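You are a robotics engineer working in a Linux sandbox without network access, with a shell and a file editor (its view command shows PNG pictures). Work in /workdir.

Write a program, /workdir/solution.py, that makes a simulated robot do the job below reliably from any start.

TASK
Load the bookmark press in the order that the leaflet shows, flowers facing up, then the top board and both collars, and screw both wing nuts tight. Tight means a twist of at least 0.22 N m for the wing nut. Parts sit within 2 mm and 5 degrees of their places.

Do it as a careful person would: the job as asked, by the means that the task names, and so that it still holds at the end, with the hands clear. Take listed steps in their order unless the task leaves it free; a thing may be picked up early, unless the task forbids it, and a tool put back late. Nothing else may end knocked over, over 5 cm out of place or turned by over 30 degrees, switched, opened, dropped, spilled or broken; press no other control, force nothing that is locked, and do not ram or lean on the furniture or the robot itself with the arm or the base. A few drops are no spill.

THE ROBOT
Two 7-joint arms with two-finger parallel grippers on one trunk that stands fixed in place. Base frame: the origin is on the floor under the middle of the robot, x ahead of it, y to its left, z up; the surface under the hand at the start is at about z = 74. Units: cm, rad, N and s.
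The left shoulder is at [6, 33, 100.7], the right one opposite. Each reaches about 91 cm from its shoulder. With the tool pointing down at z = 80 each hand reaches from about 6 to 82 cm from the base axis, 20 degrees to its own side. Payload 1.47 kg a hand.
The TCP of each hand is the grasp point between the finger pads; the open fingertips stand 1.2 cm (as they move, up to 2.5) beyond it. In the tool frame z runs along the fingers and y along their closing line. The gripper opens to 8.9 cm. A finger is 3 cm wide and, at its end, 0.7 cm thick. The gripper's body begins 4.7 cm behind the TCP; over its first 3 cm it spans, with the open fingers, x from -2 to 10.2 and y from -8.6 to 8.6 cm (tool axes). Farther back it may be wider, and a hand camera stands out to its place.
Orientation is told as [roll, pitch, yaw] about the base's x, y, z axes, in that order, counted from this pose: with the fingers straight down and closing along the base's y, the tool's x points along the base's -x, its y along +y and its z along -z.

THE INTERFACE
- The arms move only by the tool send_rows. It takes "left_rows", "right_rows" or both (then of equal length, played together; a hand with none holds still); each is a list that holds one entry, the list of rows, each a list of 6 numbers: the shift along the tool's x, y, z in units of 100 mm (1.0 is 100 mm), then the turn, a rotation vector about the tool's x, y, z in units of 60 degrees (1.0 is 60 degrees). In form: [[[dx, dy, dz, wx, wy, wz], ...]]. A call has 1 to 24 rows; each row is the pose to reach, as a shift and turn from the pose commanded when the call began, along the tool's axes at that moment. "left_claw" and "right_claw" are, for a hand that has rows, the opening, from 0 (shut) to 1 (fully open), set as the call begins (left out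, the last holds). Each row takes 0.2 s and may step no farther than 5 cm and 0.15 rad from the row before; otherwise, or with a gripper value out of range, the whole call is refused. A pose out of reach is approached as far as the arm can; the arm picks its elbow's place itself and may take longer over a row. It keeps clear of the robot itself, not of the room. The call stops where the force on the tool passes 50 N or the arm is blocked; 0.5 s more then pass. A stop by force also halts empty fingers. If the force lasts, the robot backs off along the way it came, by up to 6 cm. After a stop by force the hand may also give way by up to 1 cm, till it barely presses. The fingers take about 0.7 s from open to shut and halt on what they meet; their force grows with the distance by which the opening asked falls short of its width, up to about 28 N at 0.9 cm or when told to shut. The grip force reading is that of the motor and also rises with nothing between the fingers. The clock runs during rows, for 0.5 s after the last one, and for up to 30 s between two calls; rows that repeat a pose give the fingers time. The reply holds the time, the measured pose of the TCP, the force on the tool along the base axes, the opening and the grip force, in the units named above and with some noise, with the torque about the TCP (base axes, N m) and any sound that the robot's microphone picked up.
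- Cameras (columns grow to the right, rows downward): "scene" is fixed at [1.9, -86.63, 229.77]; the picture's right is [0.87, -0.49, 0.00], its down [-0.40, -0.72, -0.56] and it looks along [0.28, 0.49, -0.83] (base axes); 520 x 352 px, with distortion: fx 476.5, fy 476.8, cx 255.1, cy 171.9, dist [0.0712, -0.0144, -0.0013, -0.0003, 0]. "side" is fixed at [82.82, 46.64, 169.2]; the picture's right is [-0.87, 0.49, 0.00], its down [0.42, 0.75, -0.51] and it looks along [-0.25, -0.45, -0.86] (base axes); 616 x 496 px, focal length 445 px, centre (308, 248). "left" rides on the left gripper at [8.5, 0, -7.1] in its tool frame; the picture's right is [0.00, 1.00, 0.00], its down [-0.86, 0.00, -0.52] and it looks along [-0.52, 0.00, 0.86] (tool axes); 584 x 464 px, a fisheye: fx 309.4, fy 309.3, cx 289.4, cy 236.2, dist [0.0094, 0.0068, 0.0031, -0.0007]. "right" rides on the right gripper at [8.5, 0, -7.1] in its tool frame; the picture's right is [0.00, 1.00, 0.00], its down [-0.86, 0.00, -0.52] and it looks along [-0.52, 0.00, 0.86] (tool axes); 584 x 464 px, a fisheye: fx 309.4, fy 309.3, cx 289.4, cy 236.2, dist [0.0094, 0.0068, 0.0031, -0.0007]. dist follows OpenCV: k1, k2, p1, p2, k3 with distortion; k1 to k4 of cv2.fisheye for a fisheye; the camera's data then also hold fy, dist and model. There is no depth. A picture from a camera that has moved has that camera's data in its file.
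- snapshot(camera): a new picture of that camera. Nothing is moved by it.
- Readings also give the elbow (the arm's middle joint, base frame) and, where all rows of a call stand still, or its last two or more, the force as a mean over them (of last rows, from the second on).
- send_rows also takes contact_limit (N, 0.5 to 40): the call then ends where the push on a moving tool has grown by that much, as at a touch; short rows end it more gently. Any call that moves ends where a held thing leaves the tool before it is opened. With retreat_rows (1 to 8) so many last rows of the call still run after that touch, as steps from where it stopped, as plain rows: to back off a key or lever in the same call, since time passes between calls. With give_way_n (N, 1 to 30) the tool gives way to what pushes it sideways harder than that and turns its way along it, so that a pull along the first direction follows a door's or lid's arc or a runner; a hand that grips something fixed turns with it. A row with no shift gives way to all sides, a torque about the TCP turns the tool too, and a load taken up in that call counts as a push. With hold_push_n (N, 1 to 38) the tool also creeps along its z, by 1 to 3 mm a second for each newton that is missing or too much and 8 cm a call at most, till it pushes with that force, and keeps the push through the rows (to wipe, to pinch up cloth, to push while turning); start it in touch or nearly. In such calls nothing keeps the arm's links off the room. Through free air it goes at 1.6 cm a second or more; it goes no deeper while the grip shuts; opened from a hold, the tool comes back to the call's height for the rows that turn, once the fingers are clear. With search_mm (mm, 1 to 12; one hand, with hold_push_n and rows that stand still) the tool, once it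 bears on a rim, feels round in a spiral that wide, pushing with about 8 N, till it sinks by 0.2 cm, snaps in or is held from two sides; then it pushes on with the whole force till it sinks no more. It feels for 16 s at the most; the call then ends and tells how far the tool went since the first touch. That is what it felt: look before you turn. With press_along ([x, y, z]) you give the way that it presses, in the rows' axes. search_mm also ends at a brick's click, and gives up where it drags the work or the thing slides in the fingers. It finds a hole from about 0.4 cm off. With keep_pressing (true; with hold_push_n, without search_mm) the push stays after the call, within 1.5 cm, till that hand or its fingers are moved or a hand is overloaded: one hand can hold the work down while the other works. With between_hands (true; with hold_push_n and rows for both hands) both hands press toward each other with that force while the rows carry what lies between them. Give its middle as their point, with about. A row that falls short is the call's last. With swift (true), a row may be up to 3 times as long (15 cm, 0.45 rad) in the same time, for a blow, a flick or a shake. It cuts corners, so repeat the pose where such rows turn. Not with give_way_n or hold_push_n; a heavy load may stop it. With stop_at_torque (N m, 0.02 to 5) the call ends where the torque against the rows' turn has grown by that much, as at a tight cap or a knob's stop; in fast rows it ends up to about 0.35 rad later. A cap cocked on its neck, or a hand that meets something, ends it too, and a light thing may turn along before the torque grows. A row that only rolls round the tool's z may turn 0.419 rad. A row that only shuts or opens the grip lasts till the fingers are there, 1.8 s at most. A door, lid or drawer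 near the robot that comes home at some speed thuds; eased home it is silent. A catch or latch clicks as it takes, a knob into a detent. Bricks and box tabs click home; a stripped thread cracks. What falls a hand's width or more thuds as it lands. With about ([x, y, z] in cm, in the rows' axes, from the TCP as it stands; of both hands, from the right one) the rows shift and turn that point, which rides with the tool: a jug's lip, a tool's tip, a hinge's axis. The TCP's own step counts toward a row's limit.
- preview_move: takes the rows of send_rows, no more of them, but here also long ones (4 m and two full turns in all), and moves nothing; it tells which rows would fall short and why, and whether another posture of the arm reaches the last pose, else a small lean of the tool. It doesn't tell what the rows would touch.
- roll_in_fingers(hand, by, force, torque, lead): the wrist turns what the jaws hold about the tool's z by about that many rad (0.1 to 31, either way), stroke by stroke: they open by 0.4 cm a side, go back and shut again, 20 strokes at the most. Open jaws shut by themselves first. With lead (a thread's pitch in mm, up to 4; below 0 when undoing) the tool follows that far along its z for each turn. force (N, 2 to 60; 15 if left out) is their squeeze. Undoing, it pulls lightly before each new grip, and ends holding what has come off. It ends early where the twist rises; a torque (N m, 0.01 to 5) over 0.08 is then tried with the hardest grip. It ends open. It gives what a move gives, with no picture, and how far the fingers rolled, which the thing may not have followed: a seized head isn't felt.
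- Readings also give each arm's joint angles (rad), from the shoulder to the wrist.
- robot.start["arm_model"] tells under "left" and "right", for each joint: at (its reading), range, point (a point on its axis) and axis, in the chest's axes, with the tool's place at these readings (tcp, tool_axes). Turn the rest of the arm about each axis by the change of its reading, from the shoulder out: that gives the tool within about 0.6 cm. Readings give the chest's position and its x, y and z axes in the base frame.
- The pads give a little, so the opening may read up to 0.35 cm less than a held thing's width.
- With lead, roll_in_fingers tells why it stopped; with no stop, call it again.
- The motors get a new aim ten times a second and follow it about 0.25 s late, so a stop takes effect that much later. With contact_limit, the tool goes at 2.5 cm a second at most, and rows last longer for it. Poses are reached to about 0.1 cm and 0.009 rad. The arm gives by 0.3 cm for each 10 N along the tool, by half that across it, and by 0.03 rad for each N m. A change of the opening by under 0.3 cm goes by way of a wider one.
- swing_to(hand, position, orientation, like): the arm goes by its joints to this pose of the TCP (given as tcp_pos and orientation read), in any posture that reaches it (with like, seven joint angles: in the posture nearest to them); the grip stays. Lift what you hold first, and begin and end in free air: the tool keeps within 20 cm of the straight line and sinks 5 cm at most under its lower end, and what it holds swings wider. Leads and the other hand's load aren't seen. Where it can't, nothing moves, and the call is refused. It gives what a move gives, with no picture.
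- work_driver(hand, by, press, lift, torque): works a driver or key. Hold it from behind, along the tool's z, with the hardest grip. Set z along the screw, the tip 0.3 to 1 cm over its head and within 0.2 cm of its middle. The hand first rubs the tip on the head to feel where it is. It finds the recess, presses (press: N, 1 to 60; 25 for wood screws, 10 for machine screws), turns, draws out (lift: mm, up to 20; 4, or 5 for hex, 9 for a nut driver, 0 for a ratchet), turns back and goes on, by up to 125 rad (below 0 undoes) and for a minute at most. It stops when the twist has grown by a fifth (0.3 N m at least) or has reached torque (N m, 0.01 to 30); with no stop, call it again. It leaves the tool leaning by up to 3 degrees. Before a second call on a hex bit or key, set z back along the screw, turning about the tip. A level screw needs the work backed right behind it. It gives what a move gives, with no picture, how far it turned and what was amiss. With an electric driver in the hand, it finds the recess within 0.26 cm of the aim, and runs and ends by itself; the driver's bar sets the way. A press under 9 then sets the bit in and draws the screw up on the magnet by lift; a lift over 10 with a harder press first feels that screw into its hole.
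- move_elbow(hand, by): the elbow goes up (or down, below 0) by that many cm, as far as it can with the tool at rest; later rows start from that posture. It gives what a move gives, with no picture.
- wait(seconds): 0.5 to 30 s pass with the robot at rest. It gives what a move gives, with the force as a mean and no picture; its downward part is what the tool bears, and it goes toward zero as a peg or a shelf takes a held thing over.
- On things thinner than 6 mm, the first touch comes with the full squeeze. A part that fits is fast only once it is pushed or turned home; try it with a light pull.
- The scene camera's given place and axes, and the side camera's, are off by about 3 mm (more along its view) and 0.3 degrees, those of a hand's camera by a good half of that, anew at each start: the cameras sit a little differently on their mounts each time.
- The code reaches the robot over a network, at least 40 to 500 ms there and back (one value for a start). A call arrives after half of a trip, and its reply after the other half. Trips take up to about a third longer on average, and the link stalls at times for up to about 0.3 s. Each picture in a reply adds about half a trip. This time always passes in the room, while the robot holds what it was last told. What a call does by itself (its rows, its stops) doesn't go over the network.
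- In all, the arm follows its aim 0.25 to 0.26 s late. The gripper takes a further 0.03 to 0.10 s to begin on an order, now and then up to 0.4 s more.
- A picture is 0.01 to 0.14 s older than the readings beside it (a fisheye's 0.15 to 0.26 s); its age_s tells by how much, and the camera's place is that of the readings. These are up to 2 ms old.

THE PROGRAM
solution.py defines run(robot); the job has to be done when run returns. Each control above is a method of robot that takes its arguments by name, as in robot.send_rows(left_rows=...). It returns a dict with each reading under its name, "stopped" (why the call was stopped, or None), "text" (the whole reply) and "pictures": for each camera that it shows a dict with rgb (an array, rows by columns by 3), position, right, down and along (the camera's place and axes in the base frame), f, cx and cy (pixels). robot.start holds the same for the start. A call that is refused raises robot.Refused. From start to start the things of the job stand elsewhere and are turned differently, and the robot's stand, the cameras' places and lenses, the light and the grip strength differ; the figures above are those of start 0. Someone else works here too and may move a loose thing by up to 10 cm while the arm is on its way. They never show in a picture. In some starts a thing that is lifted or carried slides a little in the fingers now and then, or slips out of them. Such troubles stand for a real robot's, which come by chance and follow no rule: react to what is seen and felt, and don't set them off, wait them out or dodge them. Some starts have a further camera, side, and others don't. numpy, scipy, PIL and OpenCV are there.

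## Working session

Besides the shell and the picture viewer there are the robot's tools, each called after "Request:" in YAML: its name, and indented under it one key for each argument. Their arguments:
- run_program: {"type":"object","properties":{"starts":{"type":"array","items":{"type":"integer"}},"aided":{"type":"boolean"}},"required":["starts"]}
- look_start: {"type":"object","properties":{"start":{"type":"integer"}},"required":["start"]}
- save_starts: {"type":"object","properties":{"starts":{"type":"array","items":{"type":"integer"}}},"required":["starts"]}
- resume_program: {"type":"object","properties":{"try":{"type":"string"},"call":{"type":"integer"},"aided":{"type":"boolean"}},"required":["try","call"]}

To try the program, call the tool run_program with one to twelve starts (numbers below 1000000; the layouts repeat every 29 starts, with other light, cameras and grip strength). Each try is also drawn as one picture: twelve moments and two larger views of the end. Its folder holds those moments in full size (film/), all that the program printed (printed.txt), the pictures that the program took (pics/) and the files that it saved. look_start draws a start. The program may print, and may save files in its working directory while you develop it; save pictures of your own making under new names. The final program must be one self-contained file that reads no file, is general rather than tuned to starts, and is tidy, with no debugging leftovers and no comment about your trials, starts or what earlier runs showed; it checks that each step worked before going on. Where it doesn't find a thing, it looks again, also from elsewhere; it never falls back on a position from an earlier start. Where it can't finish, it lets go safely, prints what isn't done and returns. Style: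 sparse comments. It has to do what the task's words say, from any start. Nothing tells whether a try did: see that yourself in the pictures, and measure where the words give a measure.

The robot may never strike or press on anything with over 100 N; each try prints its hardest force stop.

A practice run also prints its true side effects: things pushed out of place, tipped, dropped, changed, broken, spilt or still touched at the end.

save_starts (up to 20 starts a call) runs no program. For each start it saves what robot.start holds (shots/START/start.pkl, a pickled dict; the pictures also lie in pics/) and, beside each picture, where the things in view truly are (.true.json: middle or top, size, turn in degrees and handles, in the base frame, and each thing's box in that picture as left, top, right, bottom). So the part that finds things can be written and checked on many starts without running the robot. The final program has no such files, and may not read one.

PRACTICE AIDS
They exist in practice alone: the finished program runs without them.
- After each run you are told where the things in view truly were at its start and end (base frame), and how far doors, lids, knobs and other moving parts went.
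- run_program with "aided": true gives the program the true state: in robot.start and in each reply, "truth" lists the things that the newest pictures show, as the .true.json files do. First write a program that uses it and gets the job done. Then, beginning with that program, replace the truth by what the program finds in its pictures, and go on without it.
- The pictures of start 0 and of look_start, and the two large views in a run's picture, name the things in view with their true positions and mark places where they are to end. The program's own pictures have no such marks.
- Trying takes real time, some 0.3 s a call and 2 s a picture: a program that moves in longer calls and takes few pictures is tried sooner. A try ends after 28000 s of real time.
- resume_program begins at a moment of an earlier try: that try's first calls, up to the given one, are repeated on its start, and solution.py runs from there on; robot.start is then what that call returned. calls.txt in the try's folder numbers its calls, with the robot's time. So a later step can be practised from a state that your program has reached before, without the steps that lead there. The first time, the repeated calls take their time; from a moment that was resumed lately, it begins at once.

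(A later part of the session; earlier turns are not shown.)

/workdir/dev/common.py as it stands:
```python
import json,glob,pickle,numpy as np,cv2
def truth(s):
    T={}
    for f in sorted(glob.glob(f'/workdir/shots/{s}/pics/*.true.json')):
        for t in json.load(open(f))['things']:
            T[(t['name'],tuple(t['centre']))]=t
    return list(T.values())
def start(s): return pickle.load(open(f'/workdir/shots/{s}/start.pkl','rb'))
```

```bash
cd /workdir; python3 - <<'E'
import sys; sys.path.insert(0,'dev')
from common import *
for s in range(29):
    d=start(s); T=truth(s)
    f=lambda n:[(t['centre'][0],t['centre'][1],t['centre'][2],t['yaw'],t['tilt']) for t in T if t['name']==n]
    print(s,'base',[x[:4] for x in f('press base')],'rests',[(x[0],x[1],x[3]) for x in f('layer rest')],'top',f('top board'))
    print('     collars',[(x[0],x[1],x[2],x[4]) for x in f('brass collar')],'nuts',f('wing nut'))
    rests=[t for t in T if t['name']=='layer rest']
    for r in rests:
        a=np.radians(r['yaw']); R=np.array([[np.cos(a),np.sin(a)],[-np.sin(a),np.cos(a)]])
        L=[]
        for t in T:
            if t['size'][0]==20.6:
                p=R@(np.array(t['centre'][:2])-r['centre'][:2])
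                if abs(p[0])<8 and abs(p[1])<18: L.append((round(p[1],1),round(p[0],1),t['name'][:5],t['yaw']-r['yaw'],t['tilt']))
        print('        ',[tuple(float(v) if not isinstance(v,str) else v for v in l) for l in sorted(L)])
E
```

```text
0 base [(45.9, 0.6, 77.6, -161.0)] rests [(62.5, 27.4, -99.0), (55.1, -29.6, -81.0)] top [(74.7, 25.4, 75.8, -99.0, 0)]
     collars [(88.3, 27.1, 74.5, 0), (60.9, -2.5, 74.5, 0)] nuts [(77.2, 3.5, 75.0, 58.0, 0), (71.4, 8.8, 75.0, -34.0, 0)]
         [(-12.3, -0.1, 'corru', 0.0, 0.0), (-4.1, -0.1, 'white', 0.0, 0.0), (4.2, 0.1, 'felt ', 0.0, 0.0), (12.4, 0.1, 'top b', 0.0, 0.0)]
         [(-12.3, 0.1, 'blue ', 0.0, 0.0), (-4.1, 0.1, 'pink ', 0.0, 0.0), (4.1, 0.0, 'corru', 0.0, 0.0), (12.4, -0.1, 'felt ', 0.0, 0.0)]
1 base [(62.5, 11.7, 77.6, 9.0)] rests [(55.1, -22.0, -91.0), (54.8, 35.4, -82.0)] top [(70.3, 43.9, 75.8, 61.0, 8)]
     collars [(39.8, -5.0, 74.5, 0), (43.6, 7.7, 74.5, 0)] nuts [(39.3, 4.2, 75.0, 97.0, 0), (63.2, -0.8, 75.0, -119.0, 0)]
         [(-12.3, 0.1, 'blue ', 0.0, 0.0), (-4.1, 0.1, 'pink ', 0.0, 0.0), (4.1, 0.0, 'corru', 0.0, 0.0), (12.3, -0.0, 'felt ', 0.0, 0.0)]
         [(-12.3, -0.0, 'corru', 0.0, 0.0), (-4.1, -0.1, 'white', 0.0, 0.0), (4.0, -0.0, 'felt ', 0.0, 0.0), (16.5, -6.3, 'top b', 143.0, 8.0)]
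2 base [(64.1, -2.7, 77.6, -107.0)] rests [(60.7, 24.0, -87.0), (63.9, -31.1, -82.0)] top [(73.0, 24.7, 75.8, -87.0, 0)]
     collars [(48.8, 7.0, 74.5, 0), (48.2, -12.3, 74.5, 0)] nuts [(79.9, -8.2, 75.0, 11.0, 0), (46.5, -1.9, 75.0, 33.0, 0)]
         [(-12.2, -0.0, 'corru', 0.0, 0.0), (-4.1, -0.0, 'white', 0.0, 0.0), (4.1, 0.0, 'felt ', 0.0, 0.0), (12.3, -0.1, 'top b', 0.0, 0.0)]
         [(-12.3, -0.0, 'blue ', 0.0, 0.0), (-4.1, 0.0, 'pink ', 0.0, 0.0), (4.0, -0.0, 'corru', 0.0, 0.0), (12.2, 0.0, 'felt ', 0.0, 0.0)]
3 base [(37.5, 16.4, 77.6, 162.0)] rests [(52.2, -9.8, -80.0), (51.3, 40.2, -111.0)] top [(62.8, 35.8, 75.8, -111.0, 0)]
     collars [(65.1, 13.4, 74.5, 0), (62.1, 9.3, 74.5, 0)] nuts [(70.1, 10.8, 75.0, 47.0, 0), (72.4, -5.4, 75.0, 82.0, 0)]
         [(-12.3, -0.0, 'blue ', 0.0, 0.0), (-4.2, -0.0, 'pink ', 0.0, 0.0), (4.0, 0.1, 'corru', 0.0, 0.0), (12.3, 0.1, 'felt ', 0.0, 0.0)]
         [(-12.3, 0.0, 'corru', 0.0, 0.0), (-4.1, -0.0, 'white', 0.0, 0.0), (4.2, 0.0, 'felt ', 0.0, 0.0), (12.3, -0.0, 'top b', 0.0, 0.0)]
4 base [(45.7, 11.3, 77.6, 179.0)] rests [(55.3, 37.1, -90.0), (50.3, -21.9, -104.0)] top [(67.6, 37.1, 75.8, -90.0, 0)]
     collars [(77.8, 27.6, 74.5, 0), (62.3, 2.7, 74.5, 0)] nuts [(75.6, 8.6, 75.0, -165.0, 0), (71.5, 2.9, 75.0, 103.0, 0)]
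         [(-12.3, 0.1, 'corru', 0.0, 0.0), (-4.1, -0.0, 'white', 0.0, 0.0), (4.1, 0.0, 'felt ', 0.0, 0.0), (12.3, 0.0, 'top b', 0.0, 0.0)]
         [(-12.3, -0.0, 'blue ', 0.0, 0.0), (-4.1, -0.0, 'pink ', 0.0, 0.0), (4.1, 0.0, 'corru', 0.0, 0.0), (12.4, 0.0, 'felt ', 0.0, 0.0)]
5 base [(45.4, -8.1, 77.6, -67.0)] rests [(61.3, 17.7, -94.0), (62.5, -39.7, -96.0)] top [(88.1, 21.3, 74.6, 29.0, 0)]
     collars [(67.6, -17.2, 74.5, 0), (60.2, -11.6, 74.5, 0)] nuts [(73.2, -8.6, 75.0, 6.0, 0), (78.6, -25.3, 75.0, -154.0, 0)]
         [(-12.2, -0.0, 'corru', 0.0, 0.0), (-4.1, -0.0, 'white', 0.0, 0.0), (4.1, 0.0, 'felt ', 0.0, 0.0)]
         [(-12.3, -0.1, 'blue ', 0.0, 0.0), (-4.0, -0.1, 'pink ', 0.0, 0.0), (4.1, -0.0, 'corru', 0.0, 0.0), (12.4, 0.0, 'felt ', 0.0, 0.0)]
6 base [(37.9, 9.0, 77.6, 33.0)] rests [(58.5, -23.8, -76.0), (51.7, 35.8, -72.0)] top [(81.9, 42.8, 74.6, -76.0, 0)]
     collars [(66.0, 19.6, 74.5, 0), (69.9, 2.9, 74.5, 0)] nuts [(66.0, 7.9, 75.0, 40.0, 0), (71.6, -3.5, 75.0, 148.0, 0)]
         [(-12.3, 0.0, 'blue ', 0.0, 0.0), (-4.1, 0.0, 'pink ', 0.0, 0.0), (4.1, -0.0, 'corru', 0.0, 0.0), (12.2, 0.1, 'felt ', 0.0, 0.0)]
         [(-12.3, 0.1, 'corru', 0.0, 0.0), (-4.1, 0.0, 'white', 0.0, 0.0), (4.1, -0.0, 'felt ', 0.0, 0.0)]
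7 base [(57.7, 8.8, 77.6, 155.0)] rests [(65.4, 36.6, -96.0), (62.4, -20.2, -113.0)] top [(83.4, 25.9, 75.3, 92.0, 15)]
     collars [(60.1, 21.8, 74.5, 0), (81.0, 3.3, 74.5, 0)] nuts [(53.0, 21.6, 75.0, 148.0, 0), (74.7, 13.5, 75.0, -11.0, 0)]
         [(-12.3, -0.0, 'corru', 0.0, 0.0), (-4.1, 0.0, 'white', 0.0, 0.0), (4.1, -0.0, 'felt ', 0.0, 0.0)]
         [(-12.3, 0.1, 'blue ', 0.0, 0.0), (-4.1, 0.0, 'pink ', 0.0, 0.0), (4.1, -0.0, 'corru', 0.0, 0.0), (12.3, -0.1, 'felt ', 0.0, 0.0)]
8 base [(35.6, -5.5, 77.6, 178.0)] rests [(54.5, -37.0, -86.0), (59.8, 22.0, -95.0)] top [(72.1, 21.0, 75.8, -95.0, 0)]
     collars [(60.5, -9.3, 74.5, 0), (50.1, -14.5, 74.5, 0)] nuts [(68.4, -1.3, 75.0, 23.0, 0), (54.9, -1.3, 75.0, 141.0, 0)]
         [(-12.2, -0.1, 'blue ', 0.0, 0.0), (-4.1, 0.0, 'pink ', 0.0, 0.0), (4.1, 0.1, 'corru', 0.0, 0.0), (12.3, 0.2, 'felt ', 0.0, 0.0)]
         [(-12.3, 0.1, 'corru', 0.0, 0.0), (-4.1, 0.1, 'white', 0.0, 0.0), (4.1, -0.1, 'felt ', 0.0, 0.0), (12.3, -0.1, 'top b', 0.0, 0.0)]
9 base [(62.6, 9.0, 77.6, 116.0)] rests [(52.7, 36.4, -92.0), (60.9, -25.1, -81.0)] top [(76.1, 44.4, 74.6, 72.0, 0)]
     collars [(47.6, 17.1, 74.5, 0), (45.9, -7.9, 74.5, 0)] nuts [(73.8, -1.5, 75.0, -108.0, 0), (83.6, -21.8, 75.0, -96.0, 0)]
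         [(-12.3, -0.1, 'corru', 0.0, 0.0), (-4.1, -0.1, 'white', 0.0, 0.0), (4.1, -0.0, 'felt ', 0.0, 0.0)]
         [(-12.4, 0.1, 'blue ', 0.0, 0.0), (-4.2, 0.1, 'pink ', 0.0, 0.0), (4.0, 0.0, 'corru', 0.0, 0.0), (12.2, 0.0, 'felt ', 0.0, 0.0)]
10 base [(55.2, 10.4, 77.6, -173.0)] rests [(56.3, 33.4, -90.0), (54.8, -23.6, -85.0)] top [(79.7, 39.4, 74.6, 133.0, 0)]
     collars [(43.7, -5.6, 74.5, 0), (34.8, 6.1, 74.5, 0)] nuts [(52.4, 18.7, 75.0, -4.0, 0), (59.4, -7.3, 75.0, 176.0, 0)]
         [(-12.3, -0.0, 'corru', 0.0, 0.0), (-4.1, -0.0, 'white', 0.0, 0.0), (4.1, 0.0, 'felt ', 0.0, 0.0)]
         [(-12.4, 0.1, 'blue ', 0.0, 0.0), (-4.1, 0.0, 'pink ', 0.0, 0.0), (4.0, 0.0, 'corru', 0.0, 0.0), (12.2, -0.0, 'felt ', 0.0, 0.0)]
11 base [(48.3, -18.9, 77.6, -8.0)] rests [(62.5, -38.4, -75.0)] top [(82.1, 30.2, 75.6, -94.0, 6)]
     collars [(53.1, 7.8, 74.5, 0), (64.0, -12.8, 74.5, 0)] nuts [(62.6, -7.5, 75.0, 121.0, 0), (75.1, -5.8, 75.0, -163.0, 0)]
         [(-12.3, -0.1, 'blue ', 0.0, 0.0), (-4.1, 0.0, 'pink ', 0.0, 0.0), (4.0, 0.0, 'corru', 0.0, 0.0), (12.3, 0.1, 'felt ', 0.0, 0.0)]
12 base [(53.4, -1.4, 77.6, 96.0)] rests [(56.1, 27.3, -102.0), (54.8, -33.8, -110.0)] top [(84.5, 31.1, 74.6, 124.0, 0)]
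     collars [(84.5, -31.0, 74.5, 0), (71.0, -19.0, 74.5, 0)] nuts [(62.9, -3.4, 75.0, -20.0, 0), (43.9, 1.7, 75.0, 135.0, 0)]
         [(-12.3, -0.1, 'corru', 0.0, 0.0), (-4.1, -0.0, 'white', 0.0, 0.0), (4.1, 0.0, 'felt ', 0.0, 0.0)]
         [(-12.3, 0.0, 'blue ', 0.0, 0.0), (-4.1, 0.0, 'pink ', 0.0, 0.0), (4.0, 0.0, 'corru', 0.0, 0.0), (12.2, 0.0, 'felt ', 0.0, 0.0)]
13 base [(59.6, -2.4, 77.6, 25.0)] rests [(62.0, -35.0, -79.0), (67.6, 23.3, -80.0)] top [(86.8, 31.8, 74.9, -97.0, 3)]
     collars [(57.1, -15.8, 74.5, 0), (85.3, -7.5, 74.5, 0)] nuts [(77.0, 8.0, 75.0, 160.0, 0), (74.9, -12.8, 75.0, 157.0, 0)]
         [(-12.3, -0.1, 'blue ', 0.0, 0.0), (-4.2, 0.0, 'pink ', 0.0, 0.0), (4.1, -0.0, 'corru', 0.0, 0.0), (12.2, 0.0, 'felt ', 0.0, 0.0)]
         [(-12.3, -0.0, 'corru', 0.0, 0.0), (-4.1, -0.0, 'white', 0.0, 0.0), (4.1, 0.0, 'felt ', 0.0, 0.0)]
14 base [(46.8, -13.2, 77.6, 9.0)] rests [(59.7, -30.7, -93.0), (60.9, 22.6, -86.0)] top [(86.5, 26.4, 74.9, 177.0, 1)]
     collars [(57.3, 8.8, 74.5, 0), (58.8, -5.6, 74.5, 0)] nuts [(70.3, 0.9, 75.0, 31.0, 0), (41.9, 0.7, 75.0, 69.0, 0)]
         [(-12.3, -0.1, 'blue ', 0.0, 0.0), (-4.1, -0.1, 'pink ', 0.0, 0.0), (4.1, -0.0, 'corru', 0.0, 0.0), (12.3, -0.0, 'felt ', 0.0, 0.0)]
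         [(-12.2, 0.0, 'corru', 0.0, 0.0), (-4.1, 0.0, 'white', 0.0, 0.0), (4.1, -0.0, 'felt ', 0.0, 0.0)]
15 base [(38.3, -4.0, 77.6, -177.0)] rests [(56.3, -33.9, -91.0), (57.3, 24.3, -105.0)] top [(69.2, 21.2, 75.8, -105.0, 0)]
     collars [(55.8, -2.7, 74.5, 0), (70.9, -16.2, 74.5, 0)] nuts [(48.9, 7.2, 75.0, 60.0, 0), (63.0, -8.1, 75.0, 124.0, 0)]
         [(-12.3, 0.0, 'blue ', 0.0, 0.0), (-4.1, 0.1, 'pink ', 0.0, 0.0), (4.1, 0.0, 'corru', 0.0, 0.0), (12.3, 0.1, 'felt ', 0.0, 0.0)]
         [(-12.3, -0.0, 'corru', 0.0, 0.0), (-4.1, -0.1, 'white', 0.0, 0.0), (4.1, -0.1, 'felt ', 0.0, 0.0), (12.3, -0.1, 'top b', 0.0, 0.0)]
16 base [(43.9, 1.4, 77.6, -24.0)] rests [(55.5, 23.3, -102.0), (58.7, -26.1, -82.0)] top [(81.0, 32.4, 74.6, 138.0, 0)]
     collars [(76.3, 14.0, 74.5, 0), (66.9, -5.0, 74.5, 0)] nuts [(50.9, -9.5, 75.0, 56.0, 0), (59.1, -0.2, 75.0, 173.0, 0)]
         [(-12.3, -0.0, 'corru', 0.0, 0.0), (-4.1, -0.0, 'white', 0.0, 0.0), (4.1, -0.0, 'felt ', 0.0, 0.0)]
         [(-12.3, -0.1, 'blue ', 0.0, 0.0), (-4.1, -0.1, 'pink ', 0.0, 0.0), (4.0, -0.0, 'corru', 0.0, 0.0), (12.3, 0.0, 'felt ', 0.0, 0.0)]
17 base [(65.8, 6.8, 77.6, -43.0)] rests [(53.8, 31.1, -100.0), (61.4, -21.1, -92.0)] top [(65.9, 28.9, 75.8, -100.0, 0)]
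     collars [(34.9, 3.0, 74.5, 0), (64.6, -6.2, 74.5, 0)] nuts [(39.8, 14.9, 75.0, -168.0, 0), (50.1, 10.1, 75.0, 26.0, 0)]
         [(-12.3, -0.1, 'corru', 0.0, 0.0), (-4.1, 0.0, 'white', 0.0, 0.0), (4.1, -0.0, 'felt ', 0.0, 0.0), (12.3, 0.1, 'top b', 0.0, 0.0)]
         [(-12.3, 0.0, 'blue ', 0.0, 0.0), (-4.1, 0.0, 'pink ', 0.0, 0.0), (4.1, -0.0, 'corru', 0.0, 0.0), (12.3, -0.1, 'felt ', 0.0, 0.0)]
18 base [(50.0, -0.5, 77.6, 10.0)] rests [(50.4, -30.0, -81.0), (57.1, 27.1, -80.0)] top [(82.0, 36.0, 74.9, 38.0, 1)]
     collars [(72.1, 12.4, 74.5, 0), (69.0, -3.2, 74.5, 0)] nuts [(53.4, 11.1, 75.0, -23.0, 0), (70.8, -13.5, 75.0, 122.0, 0)]
         [(-12.2, -0.0, 'blue ', 0.0, 0.0), (-4.1, 0.1, 'pink ', 0.0, 0.0), (4.1, 0.0, 'corru', 0.0, 0.0), (12.3, 0.1, 'felt ', 0.0, 0.0)]
         [(-12.3, -0.0, 'corru', 0.0, 0.0), (-4.1, -0.0, 'white', 0.0, 0.0), (4.2, 0.0, 'felt ', 0.0, 0.0)]
19 base [(44.7, -8.2, 77.6, -13.0)] rests [(64.7, -26.1, -76.0), (61.7, 30.6, -88.0)] top [(75.4, 40.0, 75.6, -96.0, 5)]
     collars [(45.7, 3.3, 74.5, 0), (60.0, 9.2, 74.5, 0)] nuts [(78.9, -6.1, 75.0, 29.0, 0), (89.5, -25.5, 75.0, 115.0, 0)]
         [(-12.2, -0.1, 'blue ', 0.0, 0.0), (-4.1, -0.1, 'pink ', 0.0, 0.0), (4.1, -0.0, 'corru', 0.0, 0.0), (12.3, 0.1, 'felt ', 0.0, 0.0)]
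         [(-12.3, -0.0, 'corru', 0.0, 0.0), (-4.1, -0.0, 'white', 0.0, 0.0), (4.1, 0.0, 'felt ', 0.0, 0.0)]
20 base [(55.1, -4.6, 77.6, -91.0)] rests [(59.6, 24.5, -81.0), (51.2, -35.0, -102.0)] top [(75.3, 30.0, 75.8, -86.0, 0)]
     collars [(65.0, 3.0, 74.5, 0), (62.5, 7.1, 74.5, 0)] nuts [(47.7, 2.8, 75.0, -114.0, 0), (74.9, 11.8, 75.0, 99.0, 0)]
         [(-12.3, -0.1, 'corru', 0.0, 0.0), (-4.1, -0.0, 'white', 0.0, 0.0), (4.1, -0.1, 'felt ', 0.0, 0.0), (16.4, -3.0, 'top b', -5.0, 0.0)]
         [(-12.3, -0.0, 'blue ', 0.0, 0.0), (-4.1, -0.0, 'pink ', 0.0, 0.0), (4.1, 0.0, 'corru', 0.0, 0.0), (12.3, 0.0, 'felt ', 0.0, 0.0)]
21 base [(52.5, 10.2, 77.6, -4.0)] rests [(60.9, 32.8, -96.0), (52.2, -27.4, -93.0)] top [(80.3, 38.1, 75.5, 173.0, 22)]
     collars [(69.6, -3.2, 74.5, 0), (46.2, -9.0, 74.5, 0)] nuts [(36.1, 9.7, 75.0, 151.0, 0), (43.5, 2.0, 75.0, 22.0, 0)]
         [(-12.3, -0.0, 'corru', 0.0, 0.0), (-4.0, 0.0, 'white', 0.0, 0.0), (4.1, -0.0, 'felt ', 0.0, 0.0)]
         [(-12.3, 0.0, 'blue ', 0.0, 0.0), (-4.1, 0.0, 'pink ', 0.0, 0.0), (4.1, -0.0, 'corru', 0.0, 0.0), (12.3, -0.0, 'felt ', 0.0, 0.0)]
22 base [(67.8, 8.5, 77.6, -94.0)] rests [(64.9, 38.6, -99.0), (70.1, -17.2, -97.0)] top [(90.2, 45.4, 74.6, -96.0, 0)]
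     collars [(59.5, 17.5, 74.5, 0), (49.2, 13.3, 74.5, 0)] nuts [(82.6, 10.2, 75.0, 108.0, 0), (46.6, -1.3, 75.0, -148.0, 0)]
         [(-12.3, 0.0, 'corru', 0.0, 0.0), (-4.1, 0.0, 'white', 0.0, 0.0), (4.1, 0.1, 'felt ', 0.0, 0.0)]
         [(-12.3, 0.1, 'blue ', 0.0, 0.0), (-4.1, 0.0, 'pink ', 0.0, 0.0), (4.1, -0.0, 'corru', 0.0, 0.0), (12.3, -0.1, 'felt ', 0.0, 0.0)]
23 base [(46.1, 0.5, 77.6, -173.0)] rests [(60.3, 25.6, -82.0), (58.9, -29.6, -86.0)] top [(82.3, 25.1, 74.9, -178.0, 2)]
     collars [(69.9, 3.8, 74.5, 0), (54.4, -16.3, 74.5, 0)] nuts [(61.0, -12.1, 75.0, -109.0, 0), (42.8, -8.2, 75.0, 156.0, 0)]
         [(-12.3, 0.1, 'corru', 0.0, 0.0), (-4.1, 0.0, 'white', 0.0, 0.0), (4.1, -0.0, 'felt ', 0.0, 0.0)]
         [(-12.2, 0.0, 'blue ', 0.0, 0.0), (-4.0, 0.0, 'pink ', 0.0, 0.0), (4.1, -0.0, 'corru', 0.0, 0.0), (12.3, -0.0, 'felt ', 0.0, 0.0)]
24 base [(51.0, 2.6, 77.6, 180.0)] rests [(62.5, 22.4, -96.0), (55.5, -37.9, -77.0)] top [(74.7, 21.0, 75.8, -96.0, 0)]
     collars [(68.3, -1.4, 74.5, 0), (62.2, -7.9, 74.5, 0)] nuts [(57.1, -7.1, 75.0, -152.0, 0), (49.1, -16.4, 75.0, -115.0, 0)]
         [(-12.3, -0.1, 'corru', 0.0, 0.0), (-4.1, -0.1, 'white', 0.0, 0.0), (4.1, 0.1, 'felt ', 0.0, 0.0), (12.3, 0.1, 'top b', 0.0, 0.0)]
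         [(-12.3, 0.0, 'blue ', 0.0, 0.0), (-4.1, 0.1, 'pink ', 0.0, 0.0), (4.1, 0.0, 'corru', 0.0, 0.0), (12.3, 0.1, 'felt ', 0.0, 0.0)]
25 base [(58.6, -1.6, 77.6, -95.0)] rests [(57.9, 23.7, -107.0), (60.8, -34.7, -98.0)] top [(69.6, 20.1, 75.8, -107.0, 0)]
     collars [(41.8, 2.0, 74.5, 0), (65.5, -19.0, 74.5, 0)] nuts [(71.2, -8.4, 75.0, 33.0, 0), (44.2, -6.4, 75.0, 96.0, 0)]
         [(-12.4, -0.1, 'corru', 0.0, 0.0), (-4.1, -0.1, 'white', 0.0, 0.0), (4.1, 0.0, 'felt ', 0.0, 0.0), (12.2, 0.0, 'top b', 0.0, 0.0)]
         [(-12.3, -0.1, 'blue ', 0.0, 0.0), (-4.1, -0.0, 'pink ', 0.0, 0.0), (4.0, -0.1, 'corru', 0.0, 0.0), (12.3, -0.0, 'felt ', 0.0, 0.0)]
26 base [(54.4, 18.6, 77.6, 179.0)] rests [(55.4, -5.3, -105.0)] top [(86.2, 32.0, 74.6, 46.0, 0)]
     collars [(74.3, 21.0, 74.5, 0), (61.5, 25.5, 74.5, 0)] nuts [(80.2, 3.8, 75.0, 150.0, 0), (63.7, 12.5, 75.0, -167.0, 0)]
         [(-12.3, -0.1, 'blue ', 0.0, 0.0), (-4.1, -0.1, 'pink ', 0.0, 0.0), (4.1, 0.0, 'corru', 0.0, 0.0), (12.3, 0.1, 'felt ', 0.0, 0.0)]
27 base [(60.5, 1.3, 77.6, 83.0)] rests [(54.6, 32.8, -85.0), (50.0, -30.2, -106.0)] top [(66.8, 34.0, 75.8, -85.0, 0)]
     collars [(39.1, -7.2, 74.5, 0), (55.7, 18.9, 74.5, 0)] nuts [(47.2, 0.5, 75.0, 141.0, 0), (73.0, -10.3, 75.0, 173.0, 0)]
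         [(-12.4, 0.1, 'corru', 0.0, 0.0), (-4.1, 0.0, 'white', 0.0, 0.0), (4.0, -0.0, 'felt ', 0.0, 0.0), (12.3, -0.1, 'top b', 0.0, 0.0)]
         [(-12.3, -0.0, 'blue ', 0.0, 0.0), (-4.1, 0.0, 'pink ', 0.0, 0.0), (4.1, 0.1, 'corru', 0.0, 0.0), (12.3, 0.0, 'felt ', 0.0, 0.0)]
28 base [(61.3, 3.3, 77.6, -71.0)] rests [(59.9, 31.4, -76.0)] top [(83.1, 36.6, 74.6, 112.0, 0)]
     collars [(42.8, 2.5, 74.5, 0), (50.2, -6.2, 74.5, 0)] nuts [(78.1, -14.7, 75.0, 126.0, 0), (47.9, -0.4, 75.0, -118.0, 0)]
         [(-12.3, 0.0, 'corru', 0.0, 0.0), (-4.1, 0.0, 'white', 0.0, 0.0), (4.1, -0.0, 'felt ', 0.0, 0.0)]
```

```bash
cd /workdir; python3 - <<'E'
import sys; sys.path.insert(0,'dev')
from common import *
for k in range(5):
    ims=[]
    for s in range(k*6,k*6+6):
        if s>28: ims.append(np.zeros((496,616,3),np.uint8)); continue
        im=start(s)['pictures']['side']['rgb'][:,:,::-1].copy()
        im=cv2.resize(im,(616,496))
        cv2.putText(im,str(s),(5,25),0,0.9,(0,255,0),2); ims.append(im)
    cv2.imwrite(f'view/side{k}.png',np.vstack([np.hstack(ims[:3]),np.hstack(ims[3:])]))
E
```

```text
(no output)
```

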